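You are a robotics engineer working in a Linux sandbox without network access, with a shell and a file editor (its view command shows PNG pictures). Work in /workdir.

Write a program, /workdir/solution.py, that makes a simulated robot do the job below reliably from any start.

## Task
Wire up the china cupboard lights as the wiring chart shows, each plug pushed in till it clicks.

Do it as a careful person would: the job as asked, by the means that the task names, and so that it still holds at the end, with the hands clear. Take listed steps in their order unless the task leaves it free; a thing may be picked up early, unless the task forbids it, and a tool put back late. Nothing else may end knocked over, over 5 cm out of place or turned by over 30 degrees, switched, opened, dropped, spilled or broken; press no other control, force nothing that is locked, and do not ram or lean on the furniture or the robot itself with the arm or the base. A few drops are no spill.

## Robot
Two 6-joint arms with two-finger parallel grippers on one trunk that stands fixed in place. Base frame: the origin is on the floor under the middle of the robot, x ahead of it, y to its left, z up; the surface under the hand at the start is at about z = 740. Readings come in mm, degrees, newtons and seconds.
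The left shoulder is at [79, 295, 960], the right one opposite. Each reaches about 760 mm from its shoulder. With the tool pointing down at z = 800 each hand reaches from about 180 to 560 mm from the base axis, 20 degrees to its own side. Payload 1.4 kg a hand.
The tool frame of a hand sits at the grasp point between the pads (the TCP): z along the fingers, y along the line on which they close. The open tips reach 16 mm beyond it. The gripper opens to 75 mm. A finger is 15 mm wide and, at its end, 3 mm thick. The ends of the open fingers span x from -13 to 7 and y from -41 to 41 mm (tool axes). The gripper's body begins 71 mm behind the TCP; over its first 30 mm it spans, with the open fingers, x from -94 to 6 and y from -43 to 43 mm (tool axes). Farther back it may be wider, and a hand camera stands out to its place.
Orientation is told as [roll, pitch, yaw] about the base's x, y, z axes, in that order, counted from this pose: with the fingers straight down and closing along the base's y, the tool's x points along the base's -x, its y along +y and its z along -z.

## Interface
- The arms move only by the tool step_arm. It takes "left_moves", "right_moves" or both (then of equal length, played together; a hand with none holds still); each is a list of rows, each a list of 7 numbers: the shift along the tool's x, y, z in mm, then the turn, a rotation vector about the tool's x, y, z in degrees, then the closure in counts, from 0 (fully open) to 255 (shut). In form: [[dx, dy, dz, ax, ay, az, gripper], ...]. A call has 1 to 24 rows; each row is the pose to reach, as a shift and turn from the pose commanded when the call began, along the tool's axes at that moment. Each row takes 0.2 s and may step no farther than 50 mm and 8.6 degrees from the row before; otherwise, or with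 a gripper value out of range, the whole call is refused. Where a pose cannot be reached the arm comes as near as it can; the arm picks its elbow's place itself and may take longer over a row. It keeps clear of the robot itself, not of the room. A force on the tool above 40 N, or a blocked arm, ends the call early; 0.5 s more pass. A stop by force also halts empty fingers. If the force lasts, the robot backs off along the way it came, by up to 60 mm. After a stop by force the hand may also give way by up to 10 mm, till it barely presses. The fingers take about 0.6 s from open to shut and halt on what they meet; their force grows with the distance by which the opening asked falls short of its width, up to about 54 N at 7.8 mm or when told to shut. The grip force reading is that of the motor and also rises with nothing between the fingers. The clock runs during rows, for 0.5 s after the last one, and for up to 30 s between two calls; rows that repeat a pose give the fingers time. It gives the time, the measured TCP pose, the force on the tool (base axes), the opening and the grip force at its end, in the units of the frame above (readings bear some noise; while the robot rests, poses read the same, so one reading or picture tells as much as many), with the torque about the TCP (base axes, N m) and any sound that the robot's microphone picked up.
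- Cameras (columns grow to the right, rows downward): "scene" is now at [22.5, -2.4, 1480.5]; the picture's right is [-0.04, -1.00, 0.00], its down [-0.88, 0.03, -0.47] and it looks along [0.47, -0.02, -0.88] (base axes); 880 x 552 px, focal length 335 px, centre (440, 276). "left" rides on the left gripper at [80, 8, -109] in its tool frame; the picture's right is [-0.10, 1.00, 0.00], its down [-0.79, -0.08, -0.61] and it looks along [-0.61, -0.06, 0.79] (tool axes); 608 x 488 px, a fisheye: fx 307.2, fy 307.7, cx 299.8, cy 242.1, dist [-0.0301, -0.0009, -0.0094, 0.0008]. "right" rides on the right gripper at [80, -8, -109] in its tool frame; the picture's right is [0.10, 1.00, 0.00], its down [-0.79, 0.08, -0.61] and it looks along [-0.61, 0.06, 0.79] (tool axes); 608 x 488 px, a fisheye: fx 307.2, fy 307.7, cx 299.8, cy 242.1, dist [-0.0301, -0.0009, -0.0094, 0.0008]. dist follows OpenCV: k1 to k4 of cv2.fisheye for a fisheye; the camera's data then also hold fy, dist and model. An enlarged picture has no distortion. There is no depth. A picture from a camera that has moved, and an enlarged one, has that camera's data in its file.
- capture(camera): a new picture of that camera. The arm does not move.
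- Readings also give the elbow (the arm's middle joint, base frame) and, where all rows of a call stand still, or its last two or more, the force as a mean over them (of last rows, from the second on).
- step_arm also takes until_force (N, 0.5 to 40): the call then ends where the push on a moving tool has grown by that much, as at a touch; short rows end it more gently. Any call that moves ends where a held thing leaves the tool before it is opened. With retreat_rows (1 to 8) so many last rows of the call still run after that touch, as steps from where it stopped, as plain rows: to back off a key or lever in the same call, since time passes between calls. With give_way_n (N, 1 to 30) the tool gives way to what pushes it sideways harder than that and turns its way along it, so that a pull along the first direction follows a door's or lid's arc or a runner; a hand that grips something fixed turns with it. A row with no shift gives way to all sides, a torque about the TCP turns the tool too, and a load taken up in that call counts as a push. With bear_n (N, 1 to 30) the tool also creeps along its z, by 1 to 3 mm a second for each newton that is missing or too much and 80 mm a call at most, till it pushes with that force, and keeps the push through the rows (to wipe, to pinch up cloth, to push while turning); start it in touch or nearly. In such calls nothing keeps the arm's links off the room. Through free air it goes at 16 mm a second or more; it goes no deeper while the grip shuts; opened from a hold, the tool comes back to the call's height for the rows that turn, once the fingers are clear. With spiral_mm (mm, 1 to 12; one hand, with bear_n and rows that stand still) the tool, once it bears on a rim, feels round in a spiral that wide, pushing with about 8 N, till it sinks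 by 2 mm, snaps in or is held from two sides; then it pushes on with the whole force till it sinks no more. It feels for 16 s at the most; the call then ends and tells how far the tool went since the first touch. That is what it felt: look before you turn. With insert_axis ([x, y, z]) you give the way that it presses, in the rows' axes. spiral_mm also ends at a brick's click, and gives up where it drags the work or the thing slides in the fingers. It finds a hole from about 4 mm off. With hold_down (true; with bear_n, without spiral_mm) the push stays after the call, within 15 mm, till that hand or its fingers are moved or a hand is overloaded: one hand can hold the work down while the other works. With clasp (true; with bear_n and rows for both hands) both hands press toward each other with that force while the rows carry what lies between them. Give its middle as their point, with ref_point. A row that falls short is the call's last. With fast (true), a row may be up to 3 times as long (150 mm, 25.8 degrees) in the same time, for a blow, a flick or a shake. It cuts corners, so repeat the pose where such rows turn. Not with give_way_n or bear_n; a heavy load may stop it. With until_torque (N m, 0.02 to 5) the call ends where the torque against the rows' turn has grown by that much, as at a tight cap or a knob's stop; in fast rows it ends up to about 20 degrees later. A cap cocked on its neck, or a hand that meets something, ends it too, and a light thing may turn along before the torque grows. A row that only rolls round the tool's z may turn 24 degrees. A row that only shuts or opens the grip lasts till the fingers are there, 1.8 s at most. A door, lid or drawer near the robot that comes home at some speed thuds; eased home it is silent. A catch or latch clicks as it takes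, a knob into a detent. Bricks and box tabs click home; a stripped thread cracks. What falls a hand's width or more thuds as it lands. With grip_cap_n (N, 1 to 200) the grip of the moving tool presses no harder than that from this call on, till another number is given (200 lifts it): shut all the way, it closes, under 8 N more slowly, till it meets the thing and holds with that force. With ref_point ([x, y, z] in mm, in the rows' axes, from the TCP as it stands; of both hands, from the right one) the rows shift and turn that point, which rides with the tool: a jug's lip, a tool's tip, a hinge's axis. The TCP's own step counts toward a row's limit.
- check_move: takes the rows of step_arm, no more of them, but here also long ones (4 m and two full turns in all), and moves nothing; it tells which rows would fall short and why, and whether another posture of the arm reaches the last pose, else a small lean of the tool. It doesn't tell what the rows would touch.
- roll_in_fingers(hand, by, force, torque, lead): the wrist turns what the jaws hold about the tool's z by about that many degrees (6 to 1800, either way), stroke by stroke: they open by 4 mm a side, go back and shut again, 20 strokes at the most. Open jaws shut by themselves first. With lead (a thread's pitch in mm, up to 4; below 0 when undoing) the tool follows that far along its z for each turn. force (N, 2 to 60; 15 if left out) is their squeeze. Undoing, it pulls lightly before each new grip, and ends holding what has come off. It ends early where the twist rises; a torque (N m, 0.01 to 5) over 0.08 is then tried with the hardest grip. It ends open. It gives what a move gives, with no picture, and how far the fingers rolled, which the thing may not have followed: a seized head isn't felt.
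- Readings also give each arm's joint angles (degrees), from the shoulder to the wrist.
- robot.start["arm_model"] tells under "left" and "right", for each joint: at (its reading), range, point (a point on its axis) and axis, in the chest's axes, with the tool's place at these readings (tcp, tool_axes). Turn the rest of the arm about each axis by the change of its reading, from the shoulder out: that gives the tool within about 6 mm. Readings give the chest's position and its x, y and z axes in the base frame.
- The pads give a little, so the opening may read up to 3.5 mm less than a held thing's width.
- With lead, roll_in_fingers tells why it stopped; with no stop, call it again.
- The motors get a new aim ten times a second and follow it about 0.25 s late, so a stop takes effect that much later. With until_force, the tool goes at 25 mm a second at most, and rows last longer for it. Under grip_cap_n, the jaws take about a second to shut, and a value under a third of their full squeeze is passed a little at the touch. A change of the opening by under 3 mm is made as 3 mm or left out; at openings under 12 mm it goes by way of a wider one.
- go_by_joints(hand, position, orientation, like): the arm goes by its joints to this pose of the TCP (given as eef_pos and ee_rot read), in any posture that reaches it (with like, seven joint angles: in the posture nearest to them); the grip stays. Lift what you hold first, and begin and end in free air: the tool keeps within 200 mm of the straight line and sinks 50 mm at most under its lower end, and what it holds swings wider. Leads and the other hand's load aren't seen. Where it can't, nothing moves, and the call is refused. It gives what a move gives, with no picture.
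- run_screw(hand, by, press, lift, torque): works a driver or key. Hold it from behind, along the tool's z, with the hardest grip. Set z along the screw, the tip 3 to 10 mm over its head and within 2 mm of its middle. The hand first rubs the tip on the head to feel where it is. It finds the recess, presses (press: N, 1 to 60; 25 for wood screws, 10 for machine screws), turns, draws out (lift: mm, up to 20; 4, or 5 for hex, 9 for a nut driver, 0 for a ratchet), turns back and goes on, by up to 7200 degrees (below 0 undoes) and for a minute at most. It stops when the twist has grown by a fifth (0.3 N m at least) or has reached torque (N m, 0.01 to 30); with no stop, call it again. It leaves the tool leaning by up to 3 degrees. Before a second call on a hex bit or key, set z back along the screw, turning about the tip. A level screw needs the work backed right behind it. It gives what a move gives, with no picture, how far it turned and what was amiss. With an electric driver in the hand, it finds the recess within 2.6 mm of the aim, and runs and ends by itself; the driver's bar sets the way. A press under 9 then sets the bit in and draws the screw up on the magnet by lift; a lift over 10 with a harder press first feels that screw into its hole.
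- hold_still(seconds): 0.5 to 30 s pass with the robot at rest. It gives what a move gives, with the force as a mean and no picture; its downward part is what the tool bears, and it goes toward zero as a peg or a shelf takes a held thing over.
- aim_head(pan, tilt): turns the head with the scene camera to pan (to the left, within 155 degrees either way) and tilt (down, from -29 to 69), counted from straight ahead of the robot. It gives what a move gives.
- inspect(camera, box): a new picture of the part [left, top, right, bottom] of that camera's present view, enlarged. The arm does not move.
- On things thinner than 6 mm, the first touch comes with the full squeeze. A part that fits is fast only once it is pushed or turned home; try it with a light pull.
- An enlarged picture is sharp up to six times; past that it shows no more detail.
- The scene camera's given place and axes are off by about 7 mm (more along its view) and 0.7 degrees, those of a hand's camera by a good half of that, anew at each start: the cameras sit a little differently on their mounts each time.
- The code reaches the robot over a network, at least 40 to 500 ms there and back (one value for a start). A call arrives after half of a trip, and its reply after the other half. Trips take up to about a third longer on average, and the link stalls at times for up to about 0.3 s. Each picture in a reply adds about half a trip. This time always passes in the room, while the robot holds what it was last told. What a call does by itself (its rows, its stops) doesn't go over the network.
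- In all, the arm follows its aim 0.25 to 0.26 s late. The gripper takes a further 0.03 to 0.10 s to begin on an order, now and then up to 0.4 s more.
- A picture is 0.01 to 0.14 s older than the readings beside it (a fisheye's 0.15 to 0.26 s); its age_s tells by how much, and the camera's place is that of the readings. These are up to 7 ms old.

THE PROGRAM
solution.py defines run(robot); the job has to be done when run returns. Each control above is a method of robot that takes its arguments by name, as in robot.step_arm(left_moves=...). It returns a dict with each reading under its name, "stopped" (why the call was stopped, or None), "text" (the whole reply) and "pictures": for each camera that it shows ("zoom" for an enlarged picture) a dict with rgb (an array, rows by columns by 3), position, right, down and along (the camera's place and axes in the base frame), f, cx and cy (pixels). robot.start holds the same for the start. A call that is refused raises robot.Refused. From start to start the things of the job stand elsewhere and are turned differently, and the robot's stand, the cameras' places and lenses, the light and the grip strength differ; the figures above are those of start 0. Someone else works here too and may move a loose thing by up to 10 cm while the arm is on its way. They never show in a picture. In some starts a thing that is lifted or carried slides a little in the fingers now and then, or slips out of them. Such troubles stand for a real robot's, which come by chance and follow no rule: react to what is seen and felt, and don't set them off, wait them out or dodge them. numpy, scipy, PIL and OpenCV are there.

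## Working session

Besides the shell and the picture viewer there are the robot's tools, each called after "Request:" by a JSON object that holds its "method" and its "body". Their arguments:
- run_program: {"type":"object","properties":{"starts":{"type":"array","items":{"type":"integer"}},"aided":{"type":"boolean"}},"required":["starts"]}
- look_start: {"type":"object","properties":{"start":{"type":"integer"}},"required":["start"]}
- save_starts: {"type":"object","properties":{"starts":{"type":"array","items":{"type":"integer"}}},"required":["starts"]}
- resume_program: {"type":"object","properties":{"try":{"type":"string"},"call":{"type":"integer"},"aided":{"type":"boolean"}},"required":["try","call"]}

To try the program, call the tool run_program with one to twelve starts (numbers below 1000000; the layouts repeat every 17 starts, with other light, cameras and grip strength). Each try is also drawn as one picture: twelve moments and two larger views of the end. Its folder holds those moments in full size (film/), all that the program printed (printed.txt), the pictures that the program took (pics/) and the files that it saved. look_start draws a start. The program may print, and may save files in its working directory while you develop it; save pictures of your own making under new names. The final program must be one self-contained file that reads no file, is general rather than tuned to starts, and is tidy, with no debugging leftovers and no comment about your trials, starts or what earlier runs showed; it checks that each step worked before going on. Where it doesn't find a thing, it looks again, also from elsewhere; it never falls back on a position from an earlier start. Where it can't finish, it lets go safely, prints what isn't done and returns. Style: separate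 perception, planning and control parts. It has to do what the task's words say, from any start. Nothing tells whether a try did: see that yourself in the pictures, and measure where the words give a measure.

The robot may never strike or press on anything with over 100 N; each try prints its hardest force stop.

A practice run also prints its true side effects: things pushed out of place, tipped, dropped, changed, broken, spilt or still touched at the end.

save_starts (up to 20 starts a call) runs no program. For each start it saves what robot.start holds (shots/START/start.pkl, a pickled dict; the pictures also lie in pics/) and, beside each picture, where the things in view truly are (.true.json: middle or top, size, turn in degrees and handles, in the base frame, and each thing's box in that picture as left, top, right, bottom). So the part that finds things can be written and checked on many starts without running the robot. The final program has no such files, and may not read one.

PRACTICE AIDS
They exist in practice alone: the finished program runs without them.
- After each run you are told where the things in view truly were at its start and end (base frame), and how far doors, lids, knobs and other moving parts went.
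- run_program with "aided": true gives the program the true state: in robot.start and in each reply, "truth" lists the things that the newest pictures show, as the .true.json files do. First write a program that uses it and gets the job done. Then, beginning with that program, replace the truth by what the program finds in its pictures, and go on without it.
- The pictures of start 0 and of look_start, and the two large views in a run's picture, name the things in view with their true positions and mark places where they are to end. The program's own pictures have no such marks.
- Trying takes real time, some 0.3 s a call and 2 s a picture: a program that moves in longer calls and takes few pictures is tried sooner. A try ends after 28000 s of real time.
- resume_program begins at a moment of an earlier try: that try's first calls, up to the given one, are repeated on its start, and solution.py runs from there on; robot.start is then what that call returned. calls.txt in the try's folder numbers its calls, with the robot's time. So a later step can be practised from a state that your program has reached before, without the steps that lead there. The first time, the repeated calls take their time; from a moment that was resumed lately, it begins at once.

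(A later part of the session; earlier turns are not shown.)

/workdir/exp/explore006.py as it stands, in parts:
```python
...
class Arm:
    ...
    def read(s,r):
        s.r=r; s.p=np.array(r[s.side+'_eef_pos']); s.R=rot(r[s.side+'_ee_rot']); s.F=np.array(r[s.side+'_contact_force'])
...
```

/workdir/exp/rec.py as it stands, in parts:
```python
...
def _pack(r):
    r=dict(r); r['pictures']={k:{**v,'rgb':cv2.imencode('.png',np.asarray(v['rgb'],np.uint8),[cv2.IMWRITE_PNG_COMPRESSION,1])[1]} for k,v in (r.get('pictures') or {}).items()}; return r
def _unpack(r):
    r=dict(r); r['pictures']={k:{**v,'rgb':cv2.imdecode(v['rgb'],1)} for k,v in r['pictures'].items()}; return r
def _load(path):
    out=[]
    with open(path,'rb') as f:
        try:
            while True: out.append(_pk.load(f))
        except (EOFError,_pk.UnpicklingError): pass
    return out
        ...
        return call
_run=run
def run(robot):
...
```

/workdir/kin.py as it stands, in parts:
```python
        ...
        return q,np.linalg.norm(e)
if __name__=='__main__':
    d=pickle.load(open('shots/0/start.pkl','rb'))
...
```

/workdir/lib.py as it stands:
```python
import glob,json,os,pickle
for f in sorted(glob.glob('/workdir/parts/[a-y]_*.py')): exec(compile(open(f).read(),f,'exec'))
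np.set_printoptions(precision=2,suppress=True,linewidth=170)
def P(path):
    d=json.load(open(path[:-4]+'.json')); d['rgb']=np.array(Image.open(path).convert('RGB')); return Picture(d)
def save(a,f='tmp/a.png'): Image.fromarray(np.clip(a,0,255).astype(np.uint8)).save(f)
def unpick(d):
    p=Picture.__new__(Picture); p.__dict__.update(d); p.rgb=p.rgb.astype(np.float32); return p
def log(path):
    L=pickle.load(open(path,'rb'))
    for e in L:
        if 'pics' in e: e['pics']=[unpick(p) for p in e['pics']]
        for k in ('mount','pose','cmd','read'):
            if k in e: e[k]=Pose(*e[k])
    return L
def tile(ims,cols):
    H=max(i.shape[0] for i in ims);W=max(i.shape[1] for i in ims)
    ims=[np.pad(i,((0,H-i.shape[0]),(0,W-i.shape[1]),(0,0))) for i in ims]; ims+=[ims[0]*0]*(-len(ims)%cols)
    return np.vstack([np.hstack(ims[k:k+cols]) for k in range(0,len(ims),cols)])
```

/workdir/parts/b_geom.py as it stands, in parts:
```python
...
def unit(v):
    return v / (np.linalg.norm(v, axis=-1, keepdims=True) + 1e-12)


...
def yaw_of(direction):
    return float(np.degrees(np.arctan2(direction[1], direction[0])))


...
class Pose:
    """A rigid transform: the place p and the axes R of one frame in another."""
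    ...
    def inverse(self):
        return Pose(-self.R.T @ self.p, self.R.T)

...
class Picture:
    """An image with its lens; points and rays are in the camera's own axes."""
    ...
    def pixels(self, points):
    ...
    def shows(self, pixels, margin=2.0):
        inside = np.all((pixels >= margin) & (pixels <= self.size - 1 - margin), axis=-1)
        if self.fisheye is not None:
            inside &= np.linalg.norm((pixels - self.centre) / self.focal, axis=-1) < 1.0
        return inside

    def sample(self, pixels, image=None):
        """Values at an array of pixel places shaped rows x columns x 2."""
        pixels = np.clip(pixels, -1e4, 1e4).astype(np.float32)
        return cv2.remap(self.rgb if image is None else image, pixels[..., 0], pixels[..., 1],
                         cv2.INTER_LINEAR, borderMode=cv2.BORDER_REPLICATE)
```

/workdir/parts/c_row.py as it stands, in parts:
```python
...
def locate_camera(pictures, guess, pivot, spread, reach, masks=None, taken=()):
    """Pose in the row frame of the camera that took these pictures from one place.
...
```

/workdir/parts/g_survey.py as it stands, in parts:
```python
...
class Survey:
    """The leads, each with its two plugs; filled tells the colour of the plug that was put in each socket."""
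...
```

Request:
{"method": "run_program", "body": {"starts": [0,4,9,15]}}

```text
start 0: the program ran to its end; ended at 391 s after 231 calls; force stops 0; side effects: none; picture: runs/018_start0/film.png
truly, at the start (base frame, mm): red lead middle [344.0, 139.0, 742.0]; red plug middle [421.0, 177.0, 746.0], turned -80.0 degrees; red plug middle [429.0, 128.0, 746.0], turned -81.0 degrees; blue lead middle [335.0, -81.0, 743.0]; blue plug middle [426.0, -100.0, 746.0], turned -116.0 degrees; blue plug middle [392.0, -137.0, 746.0], turned -116.0 degrees; white lead middle [304.0, 330.0, 742.0]; white plug middle [369.0, 388.0, 746.0], turned -65.0 degrees; white plug middle [390.0, 342.0, 746.0], turned -65.0 degrees; white lead middle [343.0, -4.0, 745.0]; white plug middle [424.0, 23.0, 746.0], turned -88.0 degrees; white plug middle [428.0, -29.0, 746.0], turned -91.0 degrees; white lead middle [279.0, -296.0, 742.0]; white plug middle [365.0, -291.0, 746.0], turned -103.0 degrees; white plug middle [354.0, -340.0, 746.0], turned -103.0 degrees
truly, at the end (base frame, mm): red lead middle [344.0, 165.0, 742.0]; red plug middle [420.0, 180.0, 746.0], turned -93.0 degrees; red plug middle [425.0, 164.0, 747.0], turned -78.0 degrees; blue lead middle [408.0, 131.0, 766.0]; blue plug middle [470.0, 269.0, 780.0], turned -87.0 degrees; blue plug middle [470.0, 69.0, 780.0], turned -88.0 degrees; white lead middle [304.0, 330.0, 742.0]; white plug middle [369.0, 388.0, 746.0], turned -65.0 degrees; white plug middle [390.0, 342.0, 746.0], turned -65.0 degrees; white lead middle [385.0, 37.0, 754.0]; white plug middle [400.0, 22.0, 755.0], turned -146.0 degrees; white plug middle [471.0, -10.0, 780.0], turned -90.0 degrees; white lead middle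 [279.0, -296.0, 742.0]; white plug middle [365.0, -291.0, 746.0], turned -103.0 degrees; white plug middle [354.0, -340.0, 746.0], turned -103.0 degrees
te [  8.5  -0.2 -10.3  -3.    0.1] 0.92 11.8
  tip [ 0.  -2.2  4.9] [-0.  -0.1] [-2.6 -2.9 -0.5  0.2]
  PUSH ('splitter', 'B') left roll 15 most 33 force 5 False
  state [  8.4  -0.2 -10.2  -3.    0.1] 0.92 11.8
  tip [-8.4  1.7  0.4] [ 0.1 -0.4] [3.2 3.8 0.4 0.2]
  state [  8.4  -0.2 -10.2  -3.1   0.2] 0.92 11.8
  tip [-6.6 -0.1  2.6] [ 0.1 -0. ] [-0.3 -0.6  0.3  0.2]
  state [  8.4  -0.2 -10.2  -3.1   0.1] 0.92 11.8
  tip [-2.9 -4.2  4.1] [-0.1  0.4] [-1.1 -1.2  0.5  0.2]
  state [  8.6  -0.3 -10.3  -3.    0.1] 0.92 11.8
  tip [-6.8  0.7 -2.8] [-0.1 -0.1] [ 0.4  0.5 -0.5  0.2]
  state [  8.4  -0.2 -10.3  -3.1   0.2] 0.92 11.8
  tip [-4.  -2.4  1.4] [-0.1  0.1] [-0.4 -0.6  0.2  0.2]
  state [  8.4  -0.2 -10.3  -3.1   0.2] 0.91 11.8
  tip [-4.1 -0.7  0.5] [-0.1  0. ] [ 0.1 -0.2 -0.2  0.2]
  state [  8.4  -0.2 -10.3  -3.1   0.1] 0.92 11.8
  tip [ 2.7 -0.   0.2] [0.2 0.5] [-1.6 -1.7 -0.4  0.2]
  PUSH ('splitter', 'B') left roll 15 most 33 force 15 True 9:7/3.1 11:10/3.2 13:12/3.8 15:11/8.3
SURVEY 177 r7[-57,154,12 -62,170,-2] w10[sB -79,11,-82] w6[-129,-350,-14 -117,-301,-14] w6[-114,377,26 -93,332,26]
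MOVE left white [-79.2  11.8] (-36.0, 0) ('light B', 'B') None
SETBACK 180 the white plug is not where it was
SURVEY 186 r7[-58,154,12 -62,170,-2] w10[sB -79,11,-82] w6[-114,377,26 -93,332,26] w6[-129,-350,-14 -118,-301,-12]
MOVE left white [-79.2  11.8] (-36.0, 12) ('light B', 'B') None
SETBACK 189 the white plug is not where it was
SURVEY 195 r7[-57,154,12 -62,170,-2] w10[sB -79,11,-82] w6[-129,-350,-14 -118,-301,-12] w7[-114,377,26 -93,332,26]
MOVE left white [-79.2  11.8] (-36.0, -12) ('light B', 'B') None
SETBACK 198 the white plug is not where it was
SURVEY 204 r7[-58,154,12 -62,170,-2] w11[sB -79,11,-82] w6[-114,377,26 -93,332,26] w6[-129,-350,-14 -118,-301,-12]
MOVE left white [-79.2  11.8] (-36.0, 24) ('light B', 'B') None
SETBACK 207 the white plug is not where it was
SURVEY 213 r7[-58,154,12 -62,170,-2] w10[sB -79,11,-82] w6[-114,377,26 -93,332,26] w6[-129,-350,-14 -118,-301,-12]
MOVE left white [-79.2  11.8] (-36.0, -24) ('light B', 'B') None
SETBACK 216 the white plug is not where it was
SURVEY 222 r7[-58,154,12 -62,170,-2] w11[sB -79,11,-82] w6[-129,-350,-14 -118,-301,-12] w6[-114,377,26 -93,332,26]
MOVE left white [-79.2  11.8] (-36.0, 0) ('light B', 'B') None
SETBACK 225 the white plug is not where it was
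SURVEY 231 r7[-57,154,12 -62,170,-2] w11[sB -79,11,-82] w6[-129,-350,-14 -117,-301,-14] w6[-114,377,26 -93,332,26]
END 3 setbacks 8 moves 12

start 4: the program ran to its end; ended at 438 s after 252 calls; force stops 0; side effects: none; picture: runs/018_start4/film.png
truly, at the start (base frame, mm): red lead middle [374.0, 127.0, 744.0]; red plug middle [460.0, 134.0, 746.0], turned -102.0 degrees; red plug middle [450.0, 84.0, 747.0], turned -104.0 degrees; blue lead middle [388.0, -229.0, 742.0]; blue plug middle [473.0, -243.0, 746.0], turned -116.0 degrees; blue plug middle [452.0, -288.0, 746.0], turned -116.0 degrees; white lead middle [296.0, 284.0, 742.0]; white plug middle [373.0, 322.0, 746.0], turned -81.0 degrees; white plug middle [381.0, 273.0, 746.0], turned -81.0 degrees; white lead middle [390.0, 25.0, 742.0]; white plug middle [475.0, 34.0, 746.0], turned -100.0 degrees; white plug middle [466.0, -14.0, 746.0], turned -101.0 degrees; white lead middle [397.0, -371.0, 742.0]; white plug middle [484.0, -366.0, 746.0], turned -104.0 degrees; white plug middle [472.0, -414.0, 746.0], turned -103.0 degrees
truly, at the end (base frame, mm): red lead middle [368.0, 134.0, 742.0]; red plug middle [460.0, 134.0, 746.0], turned -102.0 degrees; red plug middle [438.0, 91.0, 747.0], turned -105.0 degrees; blue lead middle [394.0, -234.0, 742.0]; blue plug middle [484.0, -238.0, 747.0], turned -108.0 degrees; blue plug middle [459.0, -294.0, 747.0], turned -119.0 degrees; white lead middle [296.0, 284.0, 742.0]; white plug middle [373.0, 322.0, 746.0], turned -81.0 degrees; white plug middle [381.0, 273.0, 746.0], turned -81.0 degrees; white lead middle [422.0, -208.0, 763.0]; white plug middle [521.0, -111.0, 780.0], turned -89.0 degrees; white plug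 middle [440.0, -236.0, 751.0], turned -80.0 degrees; white lead middle [444.0, -271.0, 755.0]; white plug middle [521.0, -150.0, 780.0], turned -89.0 degrees; white plug middle [520.0, -390.0, 780.0], turned -90.0 degrees
 ]
  state [ 6.8 -0.2 -9.9  0.3 -0.4] 0.91 11.3
  state [  7.   -0.3 -10.    0.3  -0.5] 0.77 11.3
  tip [-19.9   1.6  -2.4] [ 0.  -0.5] [ 0.1  0.8 -1.5  0.4]
  state [  7.   -0.2 -10.    0.4  -0.4] 0.91 11.3
  tip [-2.6 -0.6  0.7] [-0.1  0.3] [-0.5 -0.1  0.1  0.3]
  state [ 7.  -0.2 -9.9  1.7 -0.4] 0.91 11.3
  tip [2.4 0.2 0.3] [0.8 1.6] [-2.2 -1.7 -0.5  0.2]
  PUSH ('splitter', 'B') left roll -38 most 33 force 15 True 9:5/1.9 11:8/3.4 13:9/5.3 15:10/8.0
SURVEY 171 r6[-73,224,-12 -96,181,-14] b12[-60,-153,-26 -81,-197,-26] w9[sB -70,27,74] w7[-151,362,10 -160,411,10]
MOVE right white [-70.6  27.5] (-36.0, 0) ('light B', 'B') None
  see [-0.2  2.4] 0.84 [-1.4  0.7 -0.5  1. ]
  opening 21 clutter 0.34
  down [-0.4  0.  -0.1] [ 0.  -0.4  2.7]
  state [ 7.   0.2 -9.9  0.1 -0.8] 0.7 11.3
SETBACK 182 the labels round the socket are not seen
  down [8.6 2.6 6.4] [-2.9 -0.6  6.9]
SURVEY 193 r6[-73,224,-12 -96,181,-14] b18[-75,-195,-24 -50,-150,-20] w12[sB -81,-141,44] w7[-151,362,10 -160,411,10]
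MOVE right white [ -81.7 -142. ] (-36.0, 0) ('light B', 'B') None
  see [ 2.6 10.9] 0.82 [-0.4  0.3  0.1  0.8]
  opening 21 clutter 0.65
  down [1.4 0.6 2.3] [-2.9 -1.6  6.2]
  state [-3.7  0.6 -2.4  1.2  0.9] 0.47 12.0
  state [ -1.    0.9  -7.3 -17.4   0.9] 0.62 12.0
  tip [-31.7   1.7  -1.7] [ 12.6 -11.9] [ 0.9 -0.6 -0.2  0.6]
SETBACK 205 the plug sits badly in the fingers
  down [ 5.2  2.4 -1.2] [-1.8  0.3  5.6]
SURVEY 216 r6[-73,224,-12 -96,181,-14] b15[-75,-204,-28 -48,-147,-18] w125[sB -91,-147,22] w7[-151,362,10 -160,411,10]
MOVE right white [ -91.9 -148. ] (-36.0, 12) ('light B', 'B') None
SETBACK 219 the white plug is not where it was
SURVEY 225 r6[-73,224,-12 -96,181,-14] b15[-75,-204,-28 -48,-147,-18] w124[sB -91,-147,22] w7[-151,362,10 -160,411,10]
MOVE right white [ -91.9 -147.9] (-36.0, -12) ('light B', 'B') None
SETBACK 228 the white plug is not where it was
SURVEY 234 r6[-73,224,-12 -96,181,-14] b15[-75,-204,-28 -48,-147,-18] w124[sB -91,-147,22] w7[-151,362,10 -160,411,10]
MOVE right white [ -91.9 -148. ] (-36.0, 0) ('light B', 'B') None
SETBACK 237 the white plug is not where it was
SURVEY 243 r6[-73,224,-12 -96,181,-14] b15[-75,-204,-28 -48,-147,-18] w124[sB -91,-147,22] w7[-151,362,10 -160,411,10]
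MOVE right white [ -91.9 -147.9] (-36.0, 24) ('light B', 'B') None
SETBACK 246 the white plug is not where it was
SURVEY 252 r6[-73,224,-12 -96,181,-14] b15[-75,-204,-28 -48,-147,-18] w125[sB -91,-147,22] w7[-151,362,10 -160,411,10]
END 3 setbacks 8 moves 12

start 9: the program ran to its end; ended at 464 s after 295 calls; force stops 0; side effects: none; picture: runs/018_start9/film.png
truly, at the start (base frame, mm): red lead middle [352.0, 93.0, 742.0]; red plug middle [433.0, 122.0, 746.0], turned -87.0 degrees; red plug middle [436.0, 72.0, 746.0], turned -87.0 degrees; blue lead middle [415.0, -103.0, 747.0]; blue plug middle [501.0, -121.0, 746.0], turned -119.0 degrees; blue plug middle [472.0, -172.0, 746.0], turned -121.0 degrees; white lead middle [320.0, 293.0, 742.0]; white plug middle [393.0, 340.0, 746.0], turned -74.0 degrees; white plug middle [407.0, 292.0, 746.0], turned -74.0 degrees; white lead middle [401.0, -73.0, 742.0]; white plug middle [463.0, -21.0, 746.0], turned -68.0 degrees; white plug middle [491.0, -59.0, 746.0], turned -66.0 degrees; white lead middle [341.0, -362.0, 742.0]; white plug middle [424.0, -338.0, 746.0], turned -91.0 degrees; white plug middle [423.0, -388.0, 746.0], turned -91.0 degrees
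truly, at the end (base frame, mm): red lead middle [387.0, 194.0, 744.0]; red plug middle [449.0, 234.0, 759.0], turned -73.0 degrees; red plug middle [450.0, 232.0, 746.0], turned -45.0 degrees; blue lead middle [393.0, -231.0, 761.0]; blue plug middle [443.0, -195.0, 748.0], turned 120.0 degrees; blue plug middle [448.0, -148.0, 747.0], turned -51.0 degrees; white lead middle [310.0, 295.0, 742.0]; white plug middle [393.0, 340.0, 746.0], turned -74.0 degrees; white plug middle [391.0, 283.0, 747.0], turned -79.0 degrees; white lead middle [423.0, -193.0, 772.0]; white plug middle [521.0, -110.0, 780.0], turned -89.0 degrees; white plug middle [447.0, -264.0, 751.0], turned 98.0 degrees; white lead middle [445.0, -271.0, 754.0]; white plug middle [521.0, -150.0, 780.0], turned -89.0 degrees; white plug middle [521.0, -390.0, 780.0], turned -91.0 degrees
9 -7.4  9.8  3.8] 0.34 11.2
  state [ 1.9  0.1 -9.4 -0.9  0.2] 0.76 11.2
  tip [-29.5  -2.1   1.6] [ 0.6 -0.5] [ 1.  -0.4 -0.2  0.7]
SETBACK 188 the plug sits badly in the fingers
  down [2.9 0.5 0.4] [-1.4 -0.9  0.6]
SURVEY 198 b36[-85,-96,42 -65,-68,22] w13[sB -84,-170,-16] w6[-140,430,16 -141,373,12]
MOVE right white [ -84.9 -170.8] (-36.0, 0) ('light B', 'B') None
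  see [1.9 0.8] 0.8 [-0.2 -1.8  0.3  0.8]
  opening 21 clutter 0.25
  down [3.3 0.1 0.1] [ 0.3 -0.5  0. ]
  state [  4.8   0.2  -7.9 -13.2  -0.5] 0.48 11.8
  state [ 11.8   0.9 -10.9 -16.3  -1.1] 0.61 11.8
  tip [-19.3   4.7  -3.6] [ 10.6 -12.3] [0.5 0.8 0.2 0.6]
  state [  0.5   0.   -6.4 -14.2   0.4] 0.74 11.8
  tip [-16.5  -2.3   0.2] [0.3 2.8] [ 0.3 -0.9  1.   0.8]
SETBACK 212 the plug sits badly in the fingers
  down [1.6 0.6 1. ] [-0.9  0.3  3.8]
SURVEY 223 b86[-88,-90,42 -80,-54,38] w45[sB -87,-172,-28] w6[-140,430,16 -141,373,12]
MOVE right white [ -87.9 -172.8] (-36.0, 12) ('light B', 'B') None
  see [2.9 0.7] 0.8 [-0.4 -1.5  0.1  0.8]
  opening 26 clutter 0.53
  down [ 0.1 -0.3 -0.1] [-0.1 -0.8  2.5]
  state [14.2  0.2 -4.7  0.6 -0.6] 0.46 11.8
  state [-8.1  0.6 -8.2 12.6 -0.3] 0.45 11.8
SETBACK 234 the plug is not seen between the fingers
  down [ 0.7  1.1 -0.1] [-1.7  0.3  2.5]
SURVEY 244 b34[-81,-54,38 -94,-95,46] w14[sB -86,-176,-22] w7[-140,430,16 -141,373,12]
MOVE right white [ -86.7 -176.1] (-36.0, -12) ('light B', 'B') None
  see [ 2.5 -1.1] 0.73 [-0.  -2.   0.7  1.5]
  opening 26 clutter 0.46
  down [2.2 0.5 0.3] [-0.1 -1.2  1.5]
  state [-15.3   1.6  -3.7 -13.3   1.7] 0.37 11.8
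  state [-10.2   0.6  -7.   14.   -0.3] 0.35 11.8
SETBACK 255 the plug is not seen between the fingers
  down [-0.5 -0.7  0.1] [-1.7 -0.7  4.9]
SURVEY 265 b31[-82,-54,38 -94,-100,42] w102[sB -88,-176,-20] w6[-140,430,16 -141,373,12]
MOVE right white [ -88.8 -176.1] (-36.0, 0) ('light B', 'B') None
  see [3.  1.3] 0.75 [-0.3 -1.5  0.1  1. ]
  opening 21 clutter 0.34
  down [0.2 0.5 0.3] [-0.4 -1.   1.2]
  state [-6.2  2.2 -9.  13.7  1.6] 0.44 11.8
  state [ 10.7   0.6  -5.1 -15.6   1.6] 0.53 11.8
SETBACK 276 the plug is not seen between the fingers
  down [-1.3 -0.1  0.1] [-0.2 -0.1  0.6]
SURVEY 286 b37[-90,-104,34 -84,-58,40] w96[sB -86,-174,-16] w6[-140,430,16 -141,373,12]
MOVE right white [ -87.  -174.3] (-36.0, 24) ('light B', 'B') None
SETBACK 289 the white plug is not where it was
SURVEY 295 b37[-90,-104,34 -84,-58,40] w96[sB -86,-174,-16] w6[-140,430,16 -141,373,12]
END 3 setbacks 8 moves 12

start 15: the program ran to its end; ended at 266 s after 189 calls; force stops 1, the hardest at 44 N; side effects: none; picture: runs/018_start15/film.png
truly, at the start (base frame, mm): red lead middle [297.0, 4.0, 742.0]; red plug middle [383.0, -1.0, 746.0], turned -110.0 degrees; red plug middle [366.0, -48.0, 746.0], turned -110.0 degrees; blue lead middle [338.0, -329.0, 744.0]; blue plug middle [441.0, -345.0, 746.0], turned -110.0 degrees; blue plug middle [388.0, -378.0, 746.0], turned -110.0 degrees; white lead middle [331.0, 232.0, 742.0]; white plug middle [416.0, 248.0, 746.0], turned -96.0 degrees; white plug middle [410.0, 198.0, 746.0], turned -96.0 degrees; white lead middle [336.0, -230.0, 742.0]; white plug middle [406.0, -179.0, 746.0], turned -71.0 degrees; white plug middle [422.0, -226.0, 746.0], turned -71.0 degrees; white lead middle [349.0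, -559.0, 742.0]; white plug middle [431.0, -530.0, 746.0], turned -87.0 degrees; white plug middle [433.0, -580.0, 746.0], turned -87.0 degrees
truly, at the end (base frame, mm): red lead middle [404.0, 141.0, 756.0]; red plug middle [402.0, 176.0, 750.0], turned -100.0 degrees; red plug middle [470.0, 121.0, 780.0], turned -92.0 degrees; blue lead middle [340.0, -329.0, 744.0]; blue plug middle [441.0, -345.0, 746.0], turned -110.0 degrees; blue plug middle [392.0, -374.0, 746.0], turned -109.0 degrees; white lead middle [332.0, 232.0, 742.0]; white plug middle [416.0, 248.0, 746.0], turned -96.0 degrees; white plug middle [414.0, 197.0, 746.0], turned -97.0 degrees; white lead middle [336.0, -230.0, 742.0]; white plug middle [406.0, -179.0, 746.0], turned -71.0 degrees; white plug middle [422.0, -226.0, 746.0], turned -71.0 degrees; white lead middle [325.0, -493.0, 744.0]; white plug middle [399.0, -500.0, 748.0], turned -106.0 degrees; white plug middle [390.0, -482.0, 746.0], turned -69.0 degrees
1.1]
  state [  8.4   2.6  -2.6 -12.6   0.7] 0.15 11.5
  state [ 28.3   3.4 -17.3   6.8   1.5] 0.36 11.5
SETBACK 91 the plug is not seen between the fingers
  down [ 7.5 -7.   5.2] [-0.7 -0.2  4.5]
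SURVEY 102 r6[-118,141,-20 -99,188,-20] b6[-91,-184,-18 -42,-155,-20] w6[-82,-311,-14 -92,-291,20] w6[-67,437,-6 -72,388,-6] w9[-77,10,18 -61,-36,18]
MOVE left red [-118.1  141.9] (-36.0, 0) ('dimmer', 'IN') None
left mount [  80.3    7.4 -108.9] [  80.5    7.4 -109. ]
  see [ 2.2 -0.9] 0.95 [ 4.7  3.8 -1.4  1.1]
  opening 30 clutter 0.0
  down [ 0.5 -0.4  0.2] [-1.3 -0.3  4. ]
  state [ 7.2 -0.1 -9.7 -0.9 -0.3] 0.85 11.2
  state [  8.4  -0.1 -10.1  -0.6  -0.4] 0.88 11.2
  tip [-23.1   1.6  -4.4] [-0.1 -0.9] [-3.   0.5 -1.1  2.8]
  state [  8.4  -0.1 -10.   -0.4  -0. ] 0.8 11.2
  tip [-5.4 -1.2 -0.3] [0.  0.5] [-0.9  0.   0.   1.9]
  state [  8.5  -0.1 -10.1  -0.5  -0.2] 0.85 11.2
  tip [-3.2 -0.7  0.5] [-0.   0.4] [-0.1  0.1  0.5  1.8]
  state [ 8.3 -0.1 -9.8  2.  -0.4] 0.9 11.2
  tip [ 2.8 -0.2  0.1] [-1.7  2.1] [-0.8  0.1 -0.1  1.7]
  PUSH ('dimmer', 'IN') left roll 45 most 33 force 15 True 9:7/2.7 11:10/3.0 13:12/3.4 15:11/6.7
SURVEY 140 r9[dIN -80,244,-100] b6[-91,-184,-18 -42,-155,-20] w6[-82,-311,-14 -92,-291,20] w6[-67,437,-6 -72,388,-6] w9[-77,10,18 -61,-36,18]
MOVE left red [-80.9 244.2] (-36.0, 0) ('supply', 'OUT') None
  see [1.1 2.1] 0.89 False
  opening 30 clutter 0.0
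  down [-0.4  0.2 -1.7] [0.9 0.2 0.3]
  state [ 19.4  -0.7 -13.3   4.2   1.3] 0.42 11.2
SETBACK 151 the labels round the socket are not seen
  down [ 2.8 -5.1  6.6] [-8.1  1.5 17.4]
SURVEY 162 r12[dIN -43,321,-42] b6[-91,-184,-18 -42,-155,-20] w6[-67,437,-6 -69,387,-8] w6[-82,-311,-14 -92,-291,20] w9[-77,10,18 -61,-36,18]
MOVE left red [-43.7 321.4] (-36.0, 0) ('supply', 'OUT') None
SETBACK 165 the red plug is not where it was
SURVEY 171 r12[dIN -43,321,-42] b6[-91,-184,-18 -42,-155,-20] w6[-82,-311,-14 -92,-291,20] w7[-67,437,-6 -69,387,-8] w10[-77,10,18 -61,-36,18]
MOVE left red [-43.6 321.4] (-36.0, 12) ('supply', 'OUT') None
SETBACK 174 the red plug is not where it was
SURVEY 180 r13[dIN -43,321,-42] b6[-91,-184,-18 -42,-155,-20] w6[-82,-311,-14 -92,-291,20] w7[-67,437,-6 -69,387,-8] w9[-77,10,18 -61,-36,18]
MOVE left red [-43.6 321.4] (-36.0, -12) ('supply', 'OUT') None
SETBACK 183 the red plug is not where it was
SURVEY 189 r12[dIN -43,321,-42] b6[-91,-184,-18 -42,-155,-20] w6[-82,-311,-14 -92,-291,20] w7[-67,437,-6 -69,387,-8] w9[-77,10,18 -61,-36,18]
END 1 setbacks 8 moves 10
```

```bash
cd /workdir; grep -h PUSH runs/018_*/printed.txt | cut -c1-190; grep -h "SETBACK\|STOP\|LAG" runs/018_*/printed.txt | sed 's/SETBACK [0-9]*//' | sort | uniq -c | cut -c1-150
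```

```text
  PUSH ('splitter', 'IN') left roll 38 most 33 force 13 True 9:8/3.5 11:10/4.0 13:10/7.2
  PUSH ('dimmer', 'OUT') left roll -45 most 31 force 15 True 9:8/3.2 11:10/3.4 13:11/5.4 15:11/7.9
  PUSH ('splitter', 'B') left roll 15 most 33 force 5 False
  PUSH ('splitter', 'B') left roll 15 most 33 force 15 True 9:7/3.1 11:10/3.2 13:12/3.8 15:11/8.3
  PUSH ('dimmer', 'IN') left roll 45 most 33 force 15 True 9:7/2.7 11:10/3.0 13:12/3.4 15:11/6.7
  PUSH ('light C', 'C') right roll 45 most 30 force 19 True 9:10/2.5 11:10/2.5 13:10/2.9 15:13/2.8 17:14/4.4 19:16/6.4
  PUSH ('splitter', 'C') right roll -45 most 31 force 19 True 9:7/1.6 11:11/1.7 13:8/2.2 15:15/2.4 17:16/2.4 19:13/5.9
  PUSH ('splitter', 'B') left roll -38 most 33 force 15 True 9:5/1.9 11:8/3.4 13:9/5.3 15:10/8.0
  PUSH ('light C', 'C') right roll 45 most 29 force 11 True 9:8/2.0 11:8/5.0
  PUSH ('splitter', 'C') right roll -38 most 30 force 19 True 9:10/1.2 11:10/1.2 13:11/1.9 15:11/2.3 17:13/2.2 19:15/5.0
  PUSH ('splitter', 'B') left roll -30 most 33 force 25 True 9:6/2.0 11:9/2.6 13:11/3.1 15:13/3.8 17:15/4.5 19:15/4.7 21:18/5.2 23:20/5.7 25:23/9.8
      1   LAG [ -7.9 -28.3   4.7  -5.   -0.7  -1.2] [ 1.5 10.3 -2. ]
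      1   LAG [ -8.4 -19.8   2.8  -3.9   0.5  -1.3] [ 5.6  7.  -4.5]
      1   LAG [ -8.8   4.5 -13.2  -0.    3.2  -0.9] [ 6.1 11.   1.5]
      1   LAG [ 39.3  35.9 -12.6   8.7  -6.6   7.8] [ 1.4 -1.1 -0.2]
      1   LAG [-10.4  -3.3   4.4  -0.1   4.4  -4.1] [ 7.5  5.1 -2.5]
      1   STOP stopped in row 1 (right hand): the force on the tool passed its limit at 44 N (the readings are from after the stop); the commanded pos
      1  the fingers closed to 15.8 mm, which is not one plug
      1  the hand did not get there
      2  the labels round the socket are not seen
      7  the plug is not seen between the fingers
      6  the plug sits badly in the fingers
      3  the red plug is not where it was
     12  the white plug is not where it was
```

```bash
cd /workdir && cat > view.py <<'E'
# usage: view.py run:call ... [cols=N] [w=608]  (pictures from tapes; hand pictures are turned upright)
exec(open('/workdir/lib.py').read())
exec(open('/workdir/exp/rec.py').read().split('_run=run')[0])
import sys
_T={}
def tape(run):
    if run not in _T: _T[run]=_load(f'/workdir/runs/{run}/tape.pkl')
    return _T[run]
def pic(run,n): return list(_unpack(tape(run)[n][2])['pictures'].values())[0]
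def top(run,n):
    pics=[Picture(pic(run,k)) for k in (n-2,n-1,n)]
    g=Pose([520,-70,740],np.eye(3)).inverse()@pics[0].stated_pose
    cam=locate_camera(pics,g,g.p,[60,120,15,.6,.6,3],(200,110))[0]
    return pics,cam
if __name__=='__main__':
    o=dict(cols=3,w=500); ims=[]
    for a in sys.argv[1:]:
        if '=' in a: k,v=a.split('='); o[k]=int(v); continue
        run,ns=a.split(':'); run=run if 'start' in run else run.replace('_','_start')
        for n in ns.split(','):
            if n[0]=='s':
                pics,cam=top(run,int(n[1:])); xs,ys=np.mgrid[60:-290:-0.75,550:-470:-0.75]; pts=np.stack([xs,ys,0*xs+6],-1); im=np.zeros(pts.shape,np.float32)
                for p in pics:
                    px=p.pixels(cam.inverse()(pts)); m=p.shows(px); im[m]=p.sample(px)[m]
            else:
                e=tape(run)[int(n)]; im=pic(run,int(n))['rgb']
                if e[1].get('camera')!='scene': im=im[::-1,::-1]
            im=np.ascontiguousarray(cv2.resize(im,None,fx=o['w']/im.shape[1],fy=o['w']/im.shape[1],interpolation=cv2.INTER_AREA)).astype(np.float32)
            im=255*(im/255)**0.75
            cv2.putText(im,f'{run} {n}',(4,14),0,0.45,(255,255,0),1); ims.append(im)
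    save(tile(ims,o['cols']))
E
python view.py 018_0:s231 018_4:s171,s252 018_9:s295 018_15:s140,s189 cols=2 w=900
```

```text
(no output)
```

View /workdir/tmp/a.png

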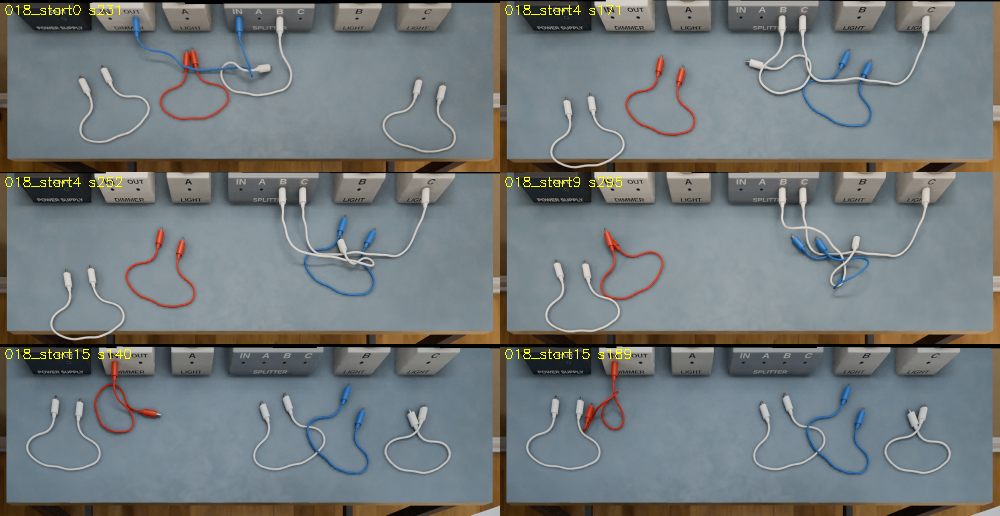

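```bash
cd /workdir && sed -n 1,42p runs/018_start15/printed.txt | cut -c1-170; grep -h -A1 "  down" runs/018_*/printed.txt | grep -B1 "state.* 0\.[89]" | paste - - - | cut -c1-130 | head -30
```

```text
SURVEY 7 r6[-118,141,-20 -99,188,-20] b6[-95,-188,-20 -42,-155,-20] w6[-49,-390,2 -52,-340,4] w6[-67,437,-6 -72,388,-6] w10[-77,10,18 -61,-36,18]
MOVE right blue [ -95.3 -188.2] (-36.0, 0) ('splitter', 'IN') None
right mount [ 75.1  -0.4 -97. ] [  78.    -3.8 -107.2]
  see [ 2.1 -0.8] 0.94 [-14.1   4.9   3.5   1.1]
  opening 30 clutter 0.0
  down [ 0.2 -0.6  4.8] [-9.8  2.  19.7]
  STOP stopped in row 1 (right hand): the force on the tool passed its limit at 44 N (the readings are from after the stop); the commanded pose is now the measured one
SETBACK 26 the fingers closed to 15.8 mm, which is not one plug
SURVEY 33 r7[-118,141,-20 -99,188,-20] b6[-91,-184,-18 -42,-155,-20] w6[-67,437,-6 -72,388,-6] w6[-49,-390,2 -52,-340,4] w9[-77,10,18 -61,-36,18]
MOVE right white [ -49.8 -390.1] (-36.0, 0) ('light C', 'C') None
  see [0.9 0.4] 0.92 [ 1.3 -6.1 -3.2  0.9]
  opening 30 clutter 0.0
  down [-0.1 -0.8  4.3] [-3.7  2.   8.4]
  state [16.   3.4 -4.1 -7.3  0.5] 0.18 11.9
  state [ 21.9   3.4 -23.5  18.7   3.6] 0.37 11.5
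SETBACK 45 the plug is not seen between the fingers
  down [ 2.3 -1.4  2. ] [-2.3  0.4  4.5]
SURVEY 56 r6[-118,141,-20 -99,188,-20] b6[-91,-184,-18 -42,-155,-20] w6[-51,-319,-42 -93,-302,-22] w6[-67,437,-6 -72,388,-6] w10[-77,10,18 -60,-36,20]
MOVE right white [ -51.7 -319.5] (-36.0, 0) ('light C', 'C') None
  see [ 0.6 -0.7] 0.92 [-0.8 11.2  2.1  1. ]
  opening 30 clutter 0.0
  down [ 0.6 -1.   3.5] [-3.3  2.4  7.3]
  state [ 17.4   3.2  -5.9 -11.7  -0.3] 0.17 11.5
  state [  6.4   2.1 -16.7  10.3   1.7] 0.29 11.5
SETBACK 68 the plug is not seen between the fingers
  down [ 10.4 -10.8   8.7] [ 0.6 -0.5  6.8]
SURVEY 79 r6[-118,141,-20 -99,188,-20] b6[-91,-184,-18 -42,-155,-20] w6[-67,437,-6 -72,388,-6] w10[-77,10,18 -60,-36,20] w46[-77,-321,-24 -107,-309,-150]
MOVE right white [ -77.9 -321.2] (-36.0, 0) ('light C', 'C') None
  see [ 3.9 -0.7] 0.79 [-2.1  4.5  1.7  2. ]
  opening 30 clutter 0.09
  down [-1.   0.7  3.5] [-5.8  2.4 11.1]
  state [  8.4   2.6  -2.6 -12.6   0.7] 0.15 11.5
  state [ 28.3   3.4 -17.3   6.8   1.5] 0.36 11.5
SETBACK 91 the plug is not seen between the fingers
  down [ 7.5 -7.   5.2] [-0.7 -0.2  4.5]
SURVEY 102 r6[-118,141,-20 -99,188,-20] b6[-91,-184,-18 -42,-155,-20] w6[-82,-311,-14 -92,-291,20] w6[-67,437,-6 -72,388,-6] w9[-77,10,18 -61,-36,18]
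MOVE left red [-118.1  141.9] (-36.0, 0) ('dimmer', 'IN') None
left mount [  80.3    7.4 -108.9] [  80.5    7.4 -109. ]
  see [ 2.2 -0.9] 0.95 [ 4.7  3.8 -1.4  1.1]
  opening 30 clutter 0.0
  down [ 0.5 -0.4  0.2] [-1.3 -0.3  4. ]
  state [ 7.2 -0.1 -9.7 -0.9 -0.3] 0.85 11.2
  down [ 0.8 -1.6  0.7] [-0.2 -0.3  2.4]	  state [  7.6  -0.3 -10.1  -0.2   0.1] 0.93 11.8	--
  down [ 0.1 -0.7  0.3] [-0.1  0.1  0. ]	  state [  8.4  -0.2 -10.2  -3.2  -0.1] 0.92 11.8	--
  down [ 0.5 -0.4  0.2] [-1.3 -0.3  4. ]	  state [ 7.2 -0.1 -9.7 -0.9 -0.3] 0.85 11.2	--
  down [1.1 0.2 0.3] [-0.8 -0.6  0.8]	  state [ 8.   0.2 -9.9 -0.1 -0.3] 0.87 11.3	--
  down [ 3.6 -1.6  2.9] [-2.9  0.6  4. ]	  state [  4.    0.2 -10.4  -0.9  -0.4] 0.88 11.2	--
  down [1.7 0.5 1.9] [-0.3  0.   1.7]	  state [  0.5   0.3 -11.5  -6.1   0.5] 0.85 11.3	--
  down [-0.1 -0.3 -0.2] [-2.3  1.2  2.1]	  state [ 7.5  0.2 -9.7  0.1  0. ] 0.9 11.5	--
  down [1.1 0.  0. ] [-0.7  0.8  1.7]	  state [ 5.1 -0.3 -9.3 -2.6 -0.5] 0.91 11.8	--
  down [-0.6 -0.3 -0.3] [-0.6  0.3  2.3]	  state [-3.1 -0.1 -8.9 -8.  -0.5] 0.83 11.5	--
  down [-0.3  0.7 -0. ] [-1.6  2.5  2. ]	  state [ 6.8 -0.2 -9.9  0.3 -0.4] 0.91 11.3	--
  down [1.4 0.6 2.3] [-2.9 -1.6  6.2]	  state [-3.7  0.6 -2.4  1.2  0.9] 0.47 12.0	--
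  down [ 0.6 -1.2  0.2] [-0.4 -0.2  0.3]	  state [ 6.6  0.2 -9.9  0.2  0.1] 0.91 11.2	--
  down [0.5 0.9 0.4] [-0.9  0.4  4.2]	  state [ 6.6  0.2 -9.7 -0.1  0. ] 0.91 11.2	--
  down [ 1.5  0.6 -0.2] [-1.6 -2.   2.7]	  state [ 1.8  0.9 -7.4  9.8  3.8] 0.34 11.2	
```

```bash
cd /workdir && python view.py 018_4:181,182,219 018_15:150,151,165 018_0:180 018_9:187,188 cols=3 w=520
```

```text
(no output)
```

View /workdir/tmp/a.png

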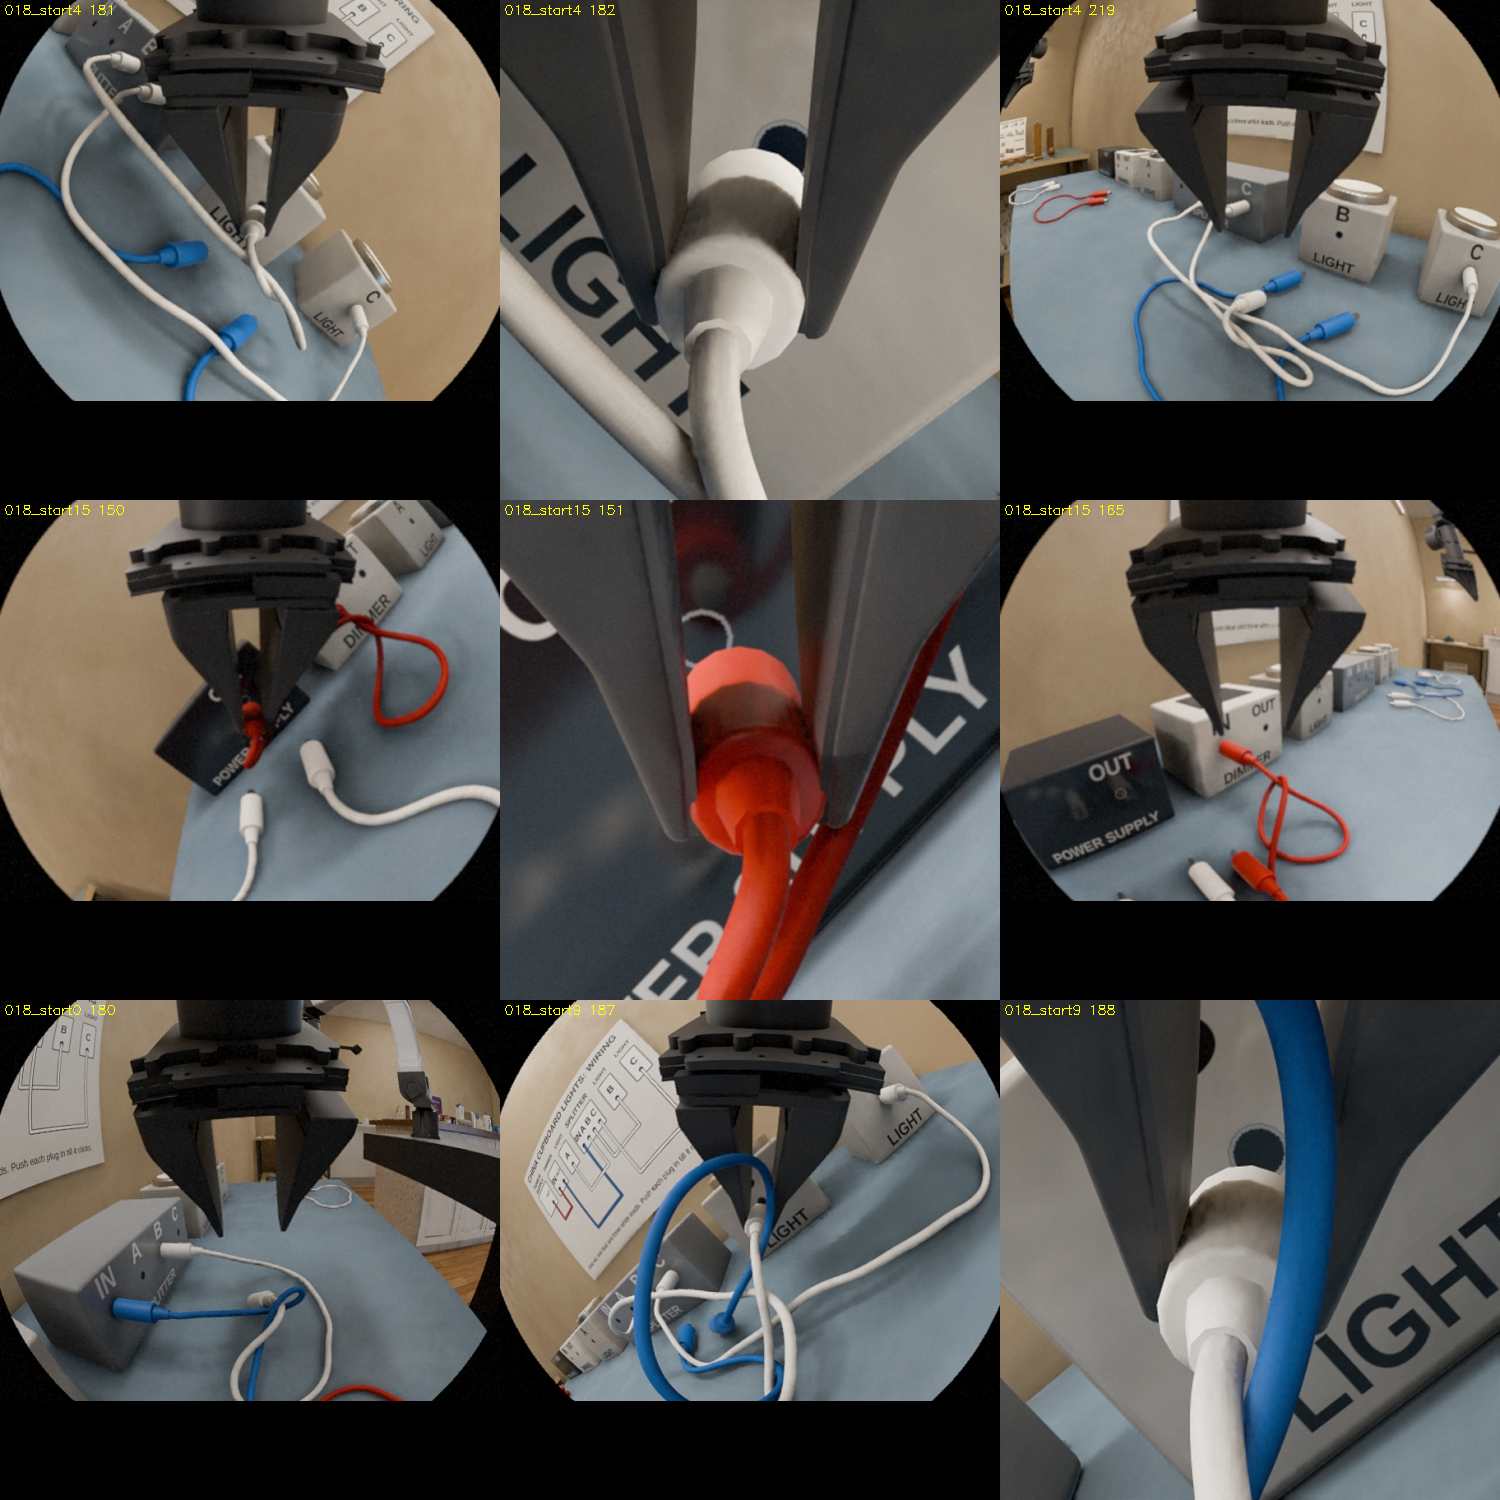

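```bash
cd /workdir && grep -n inspect runs/018_start15/calls.txt | sed -n 4,9p | tr '\n' ' '; python view.py 018_15:9,11,13,15,17,19 cols=6 w=260; cp tmp/a.png tmp/b.png
cat > tmp/q.py <<'E'
from view import *
pics,cam=top('018_start15',7); S=Survey(pics,cam,{})
for l in S.leads:
    p=l.cord.path; m=np.mean([q.middle[:2] for q in l.plugs],0); mid=p[len(p)//2]; ax=unit(m-mid); R=np.array([ax,[-ax[1],ax[0]]])
    q=(p-m)@R.T
    print(l.colour,len(p),round(np.linalg.norm(m-mid)),round(yaw_of(ax)),q[::6].round().astype(int).tolist())
E
PYTHONPATH=. python tmp/q.py
```

```text
9:9 12.6 s inspect 11:11 13.5 s inspect 13:13 14.5 s inspect 15:15 15.4 s inspect 17:17 16.4 s inspect 19:19 17.4 s inspect Traceback (most recent call last):
  File "/workdir/tmp/q.py", line 1, in <module>
    from view import *
  File "/workdir/view.py", line 2, in <module>
    exec(open('/workdir/lib.py').read())
    ~~~~^^^^^^^^^^^^^^^^^^^^^^^^^^^^^^^^
  File "<string>", line 2, in <module>
  File "/workdir/parts/a_head.py", line 11, in <module>
    import cv2
ModuleNotFoundError: No module named 'cv2'
```

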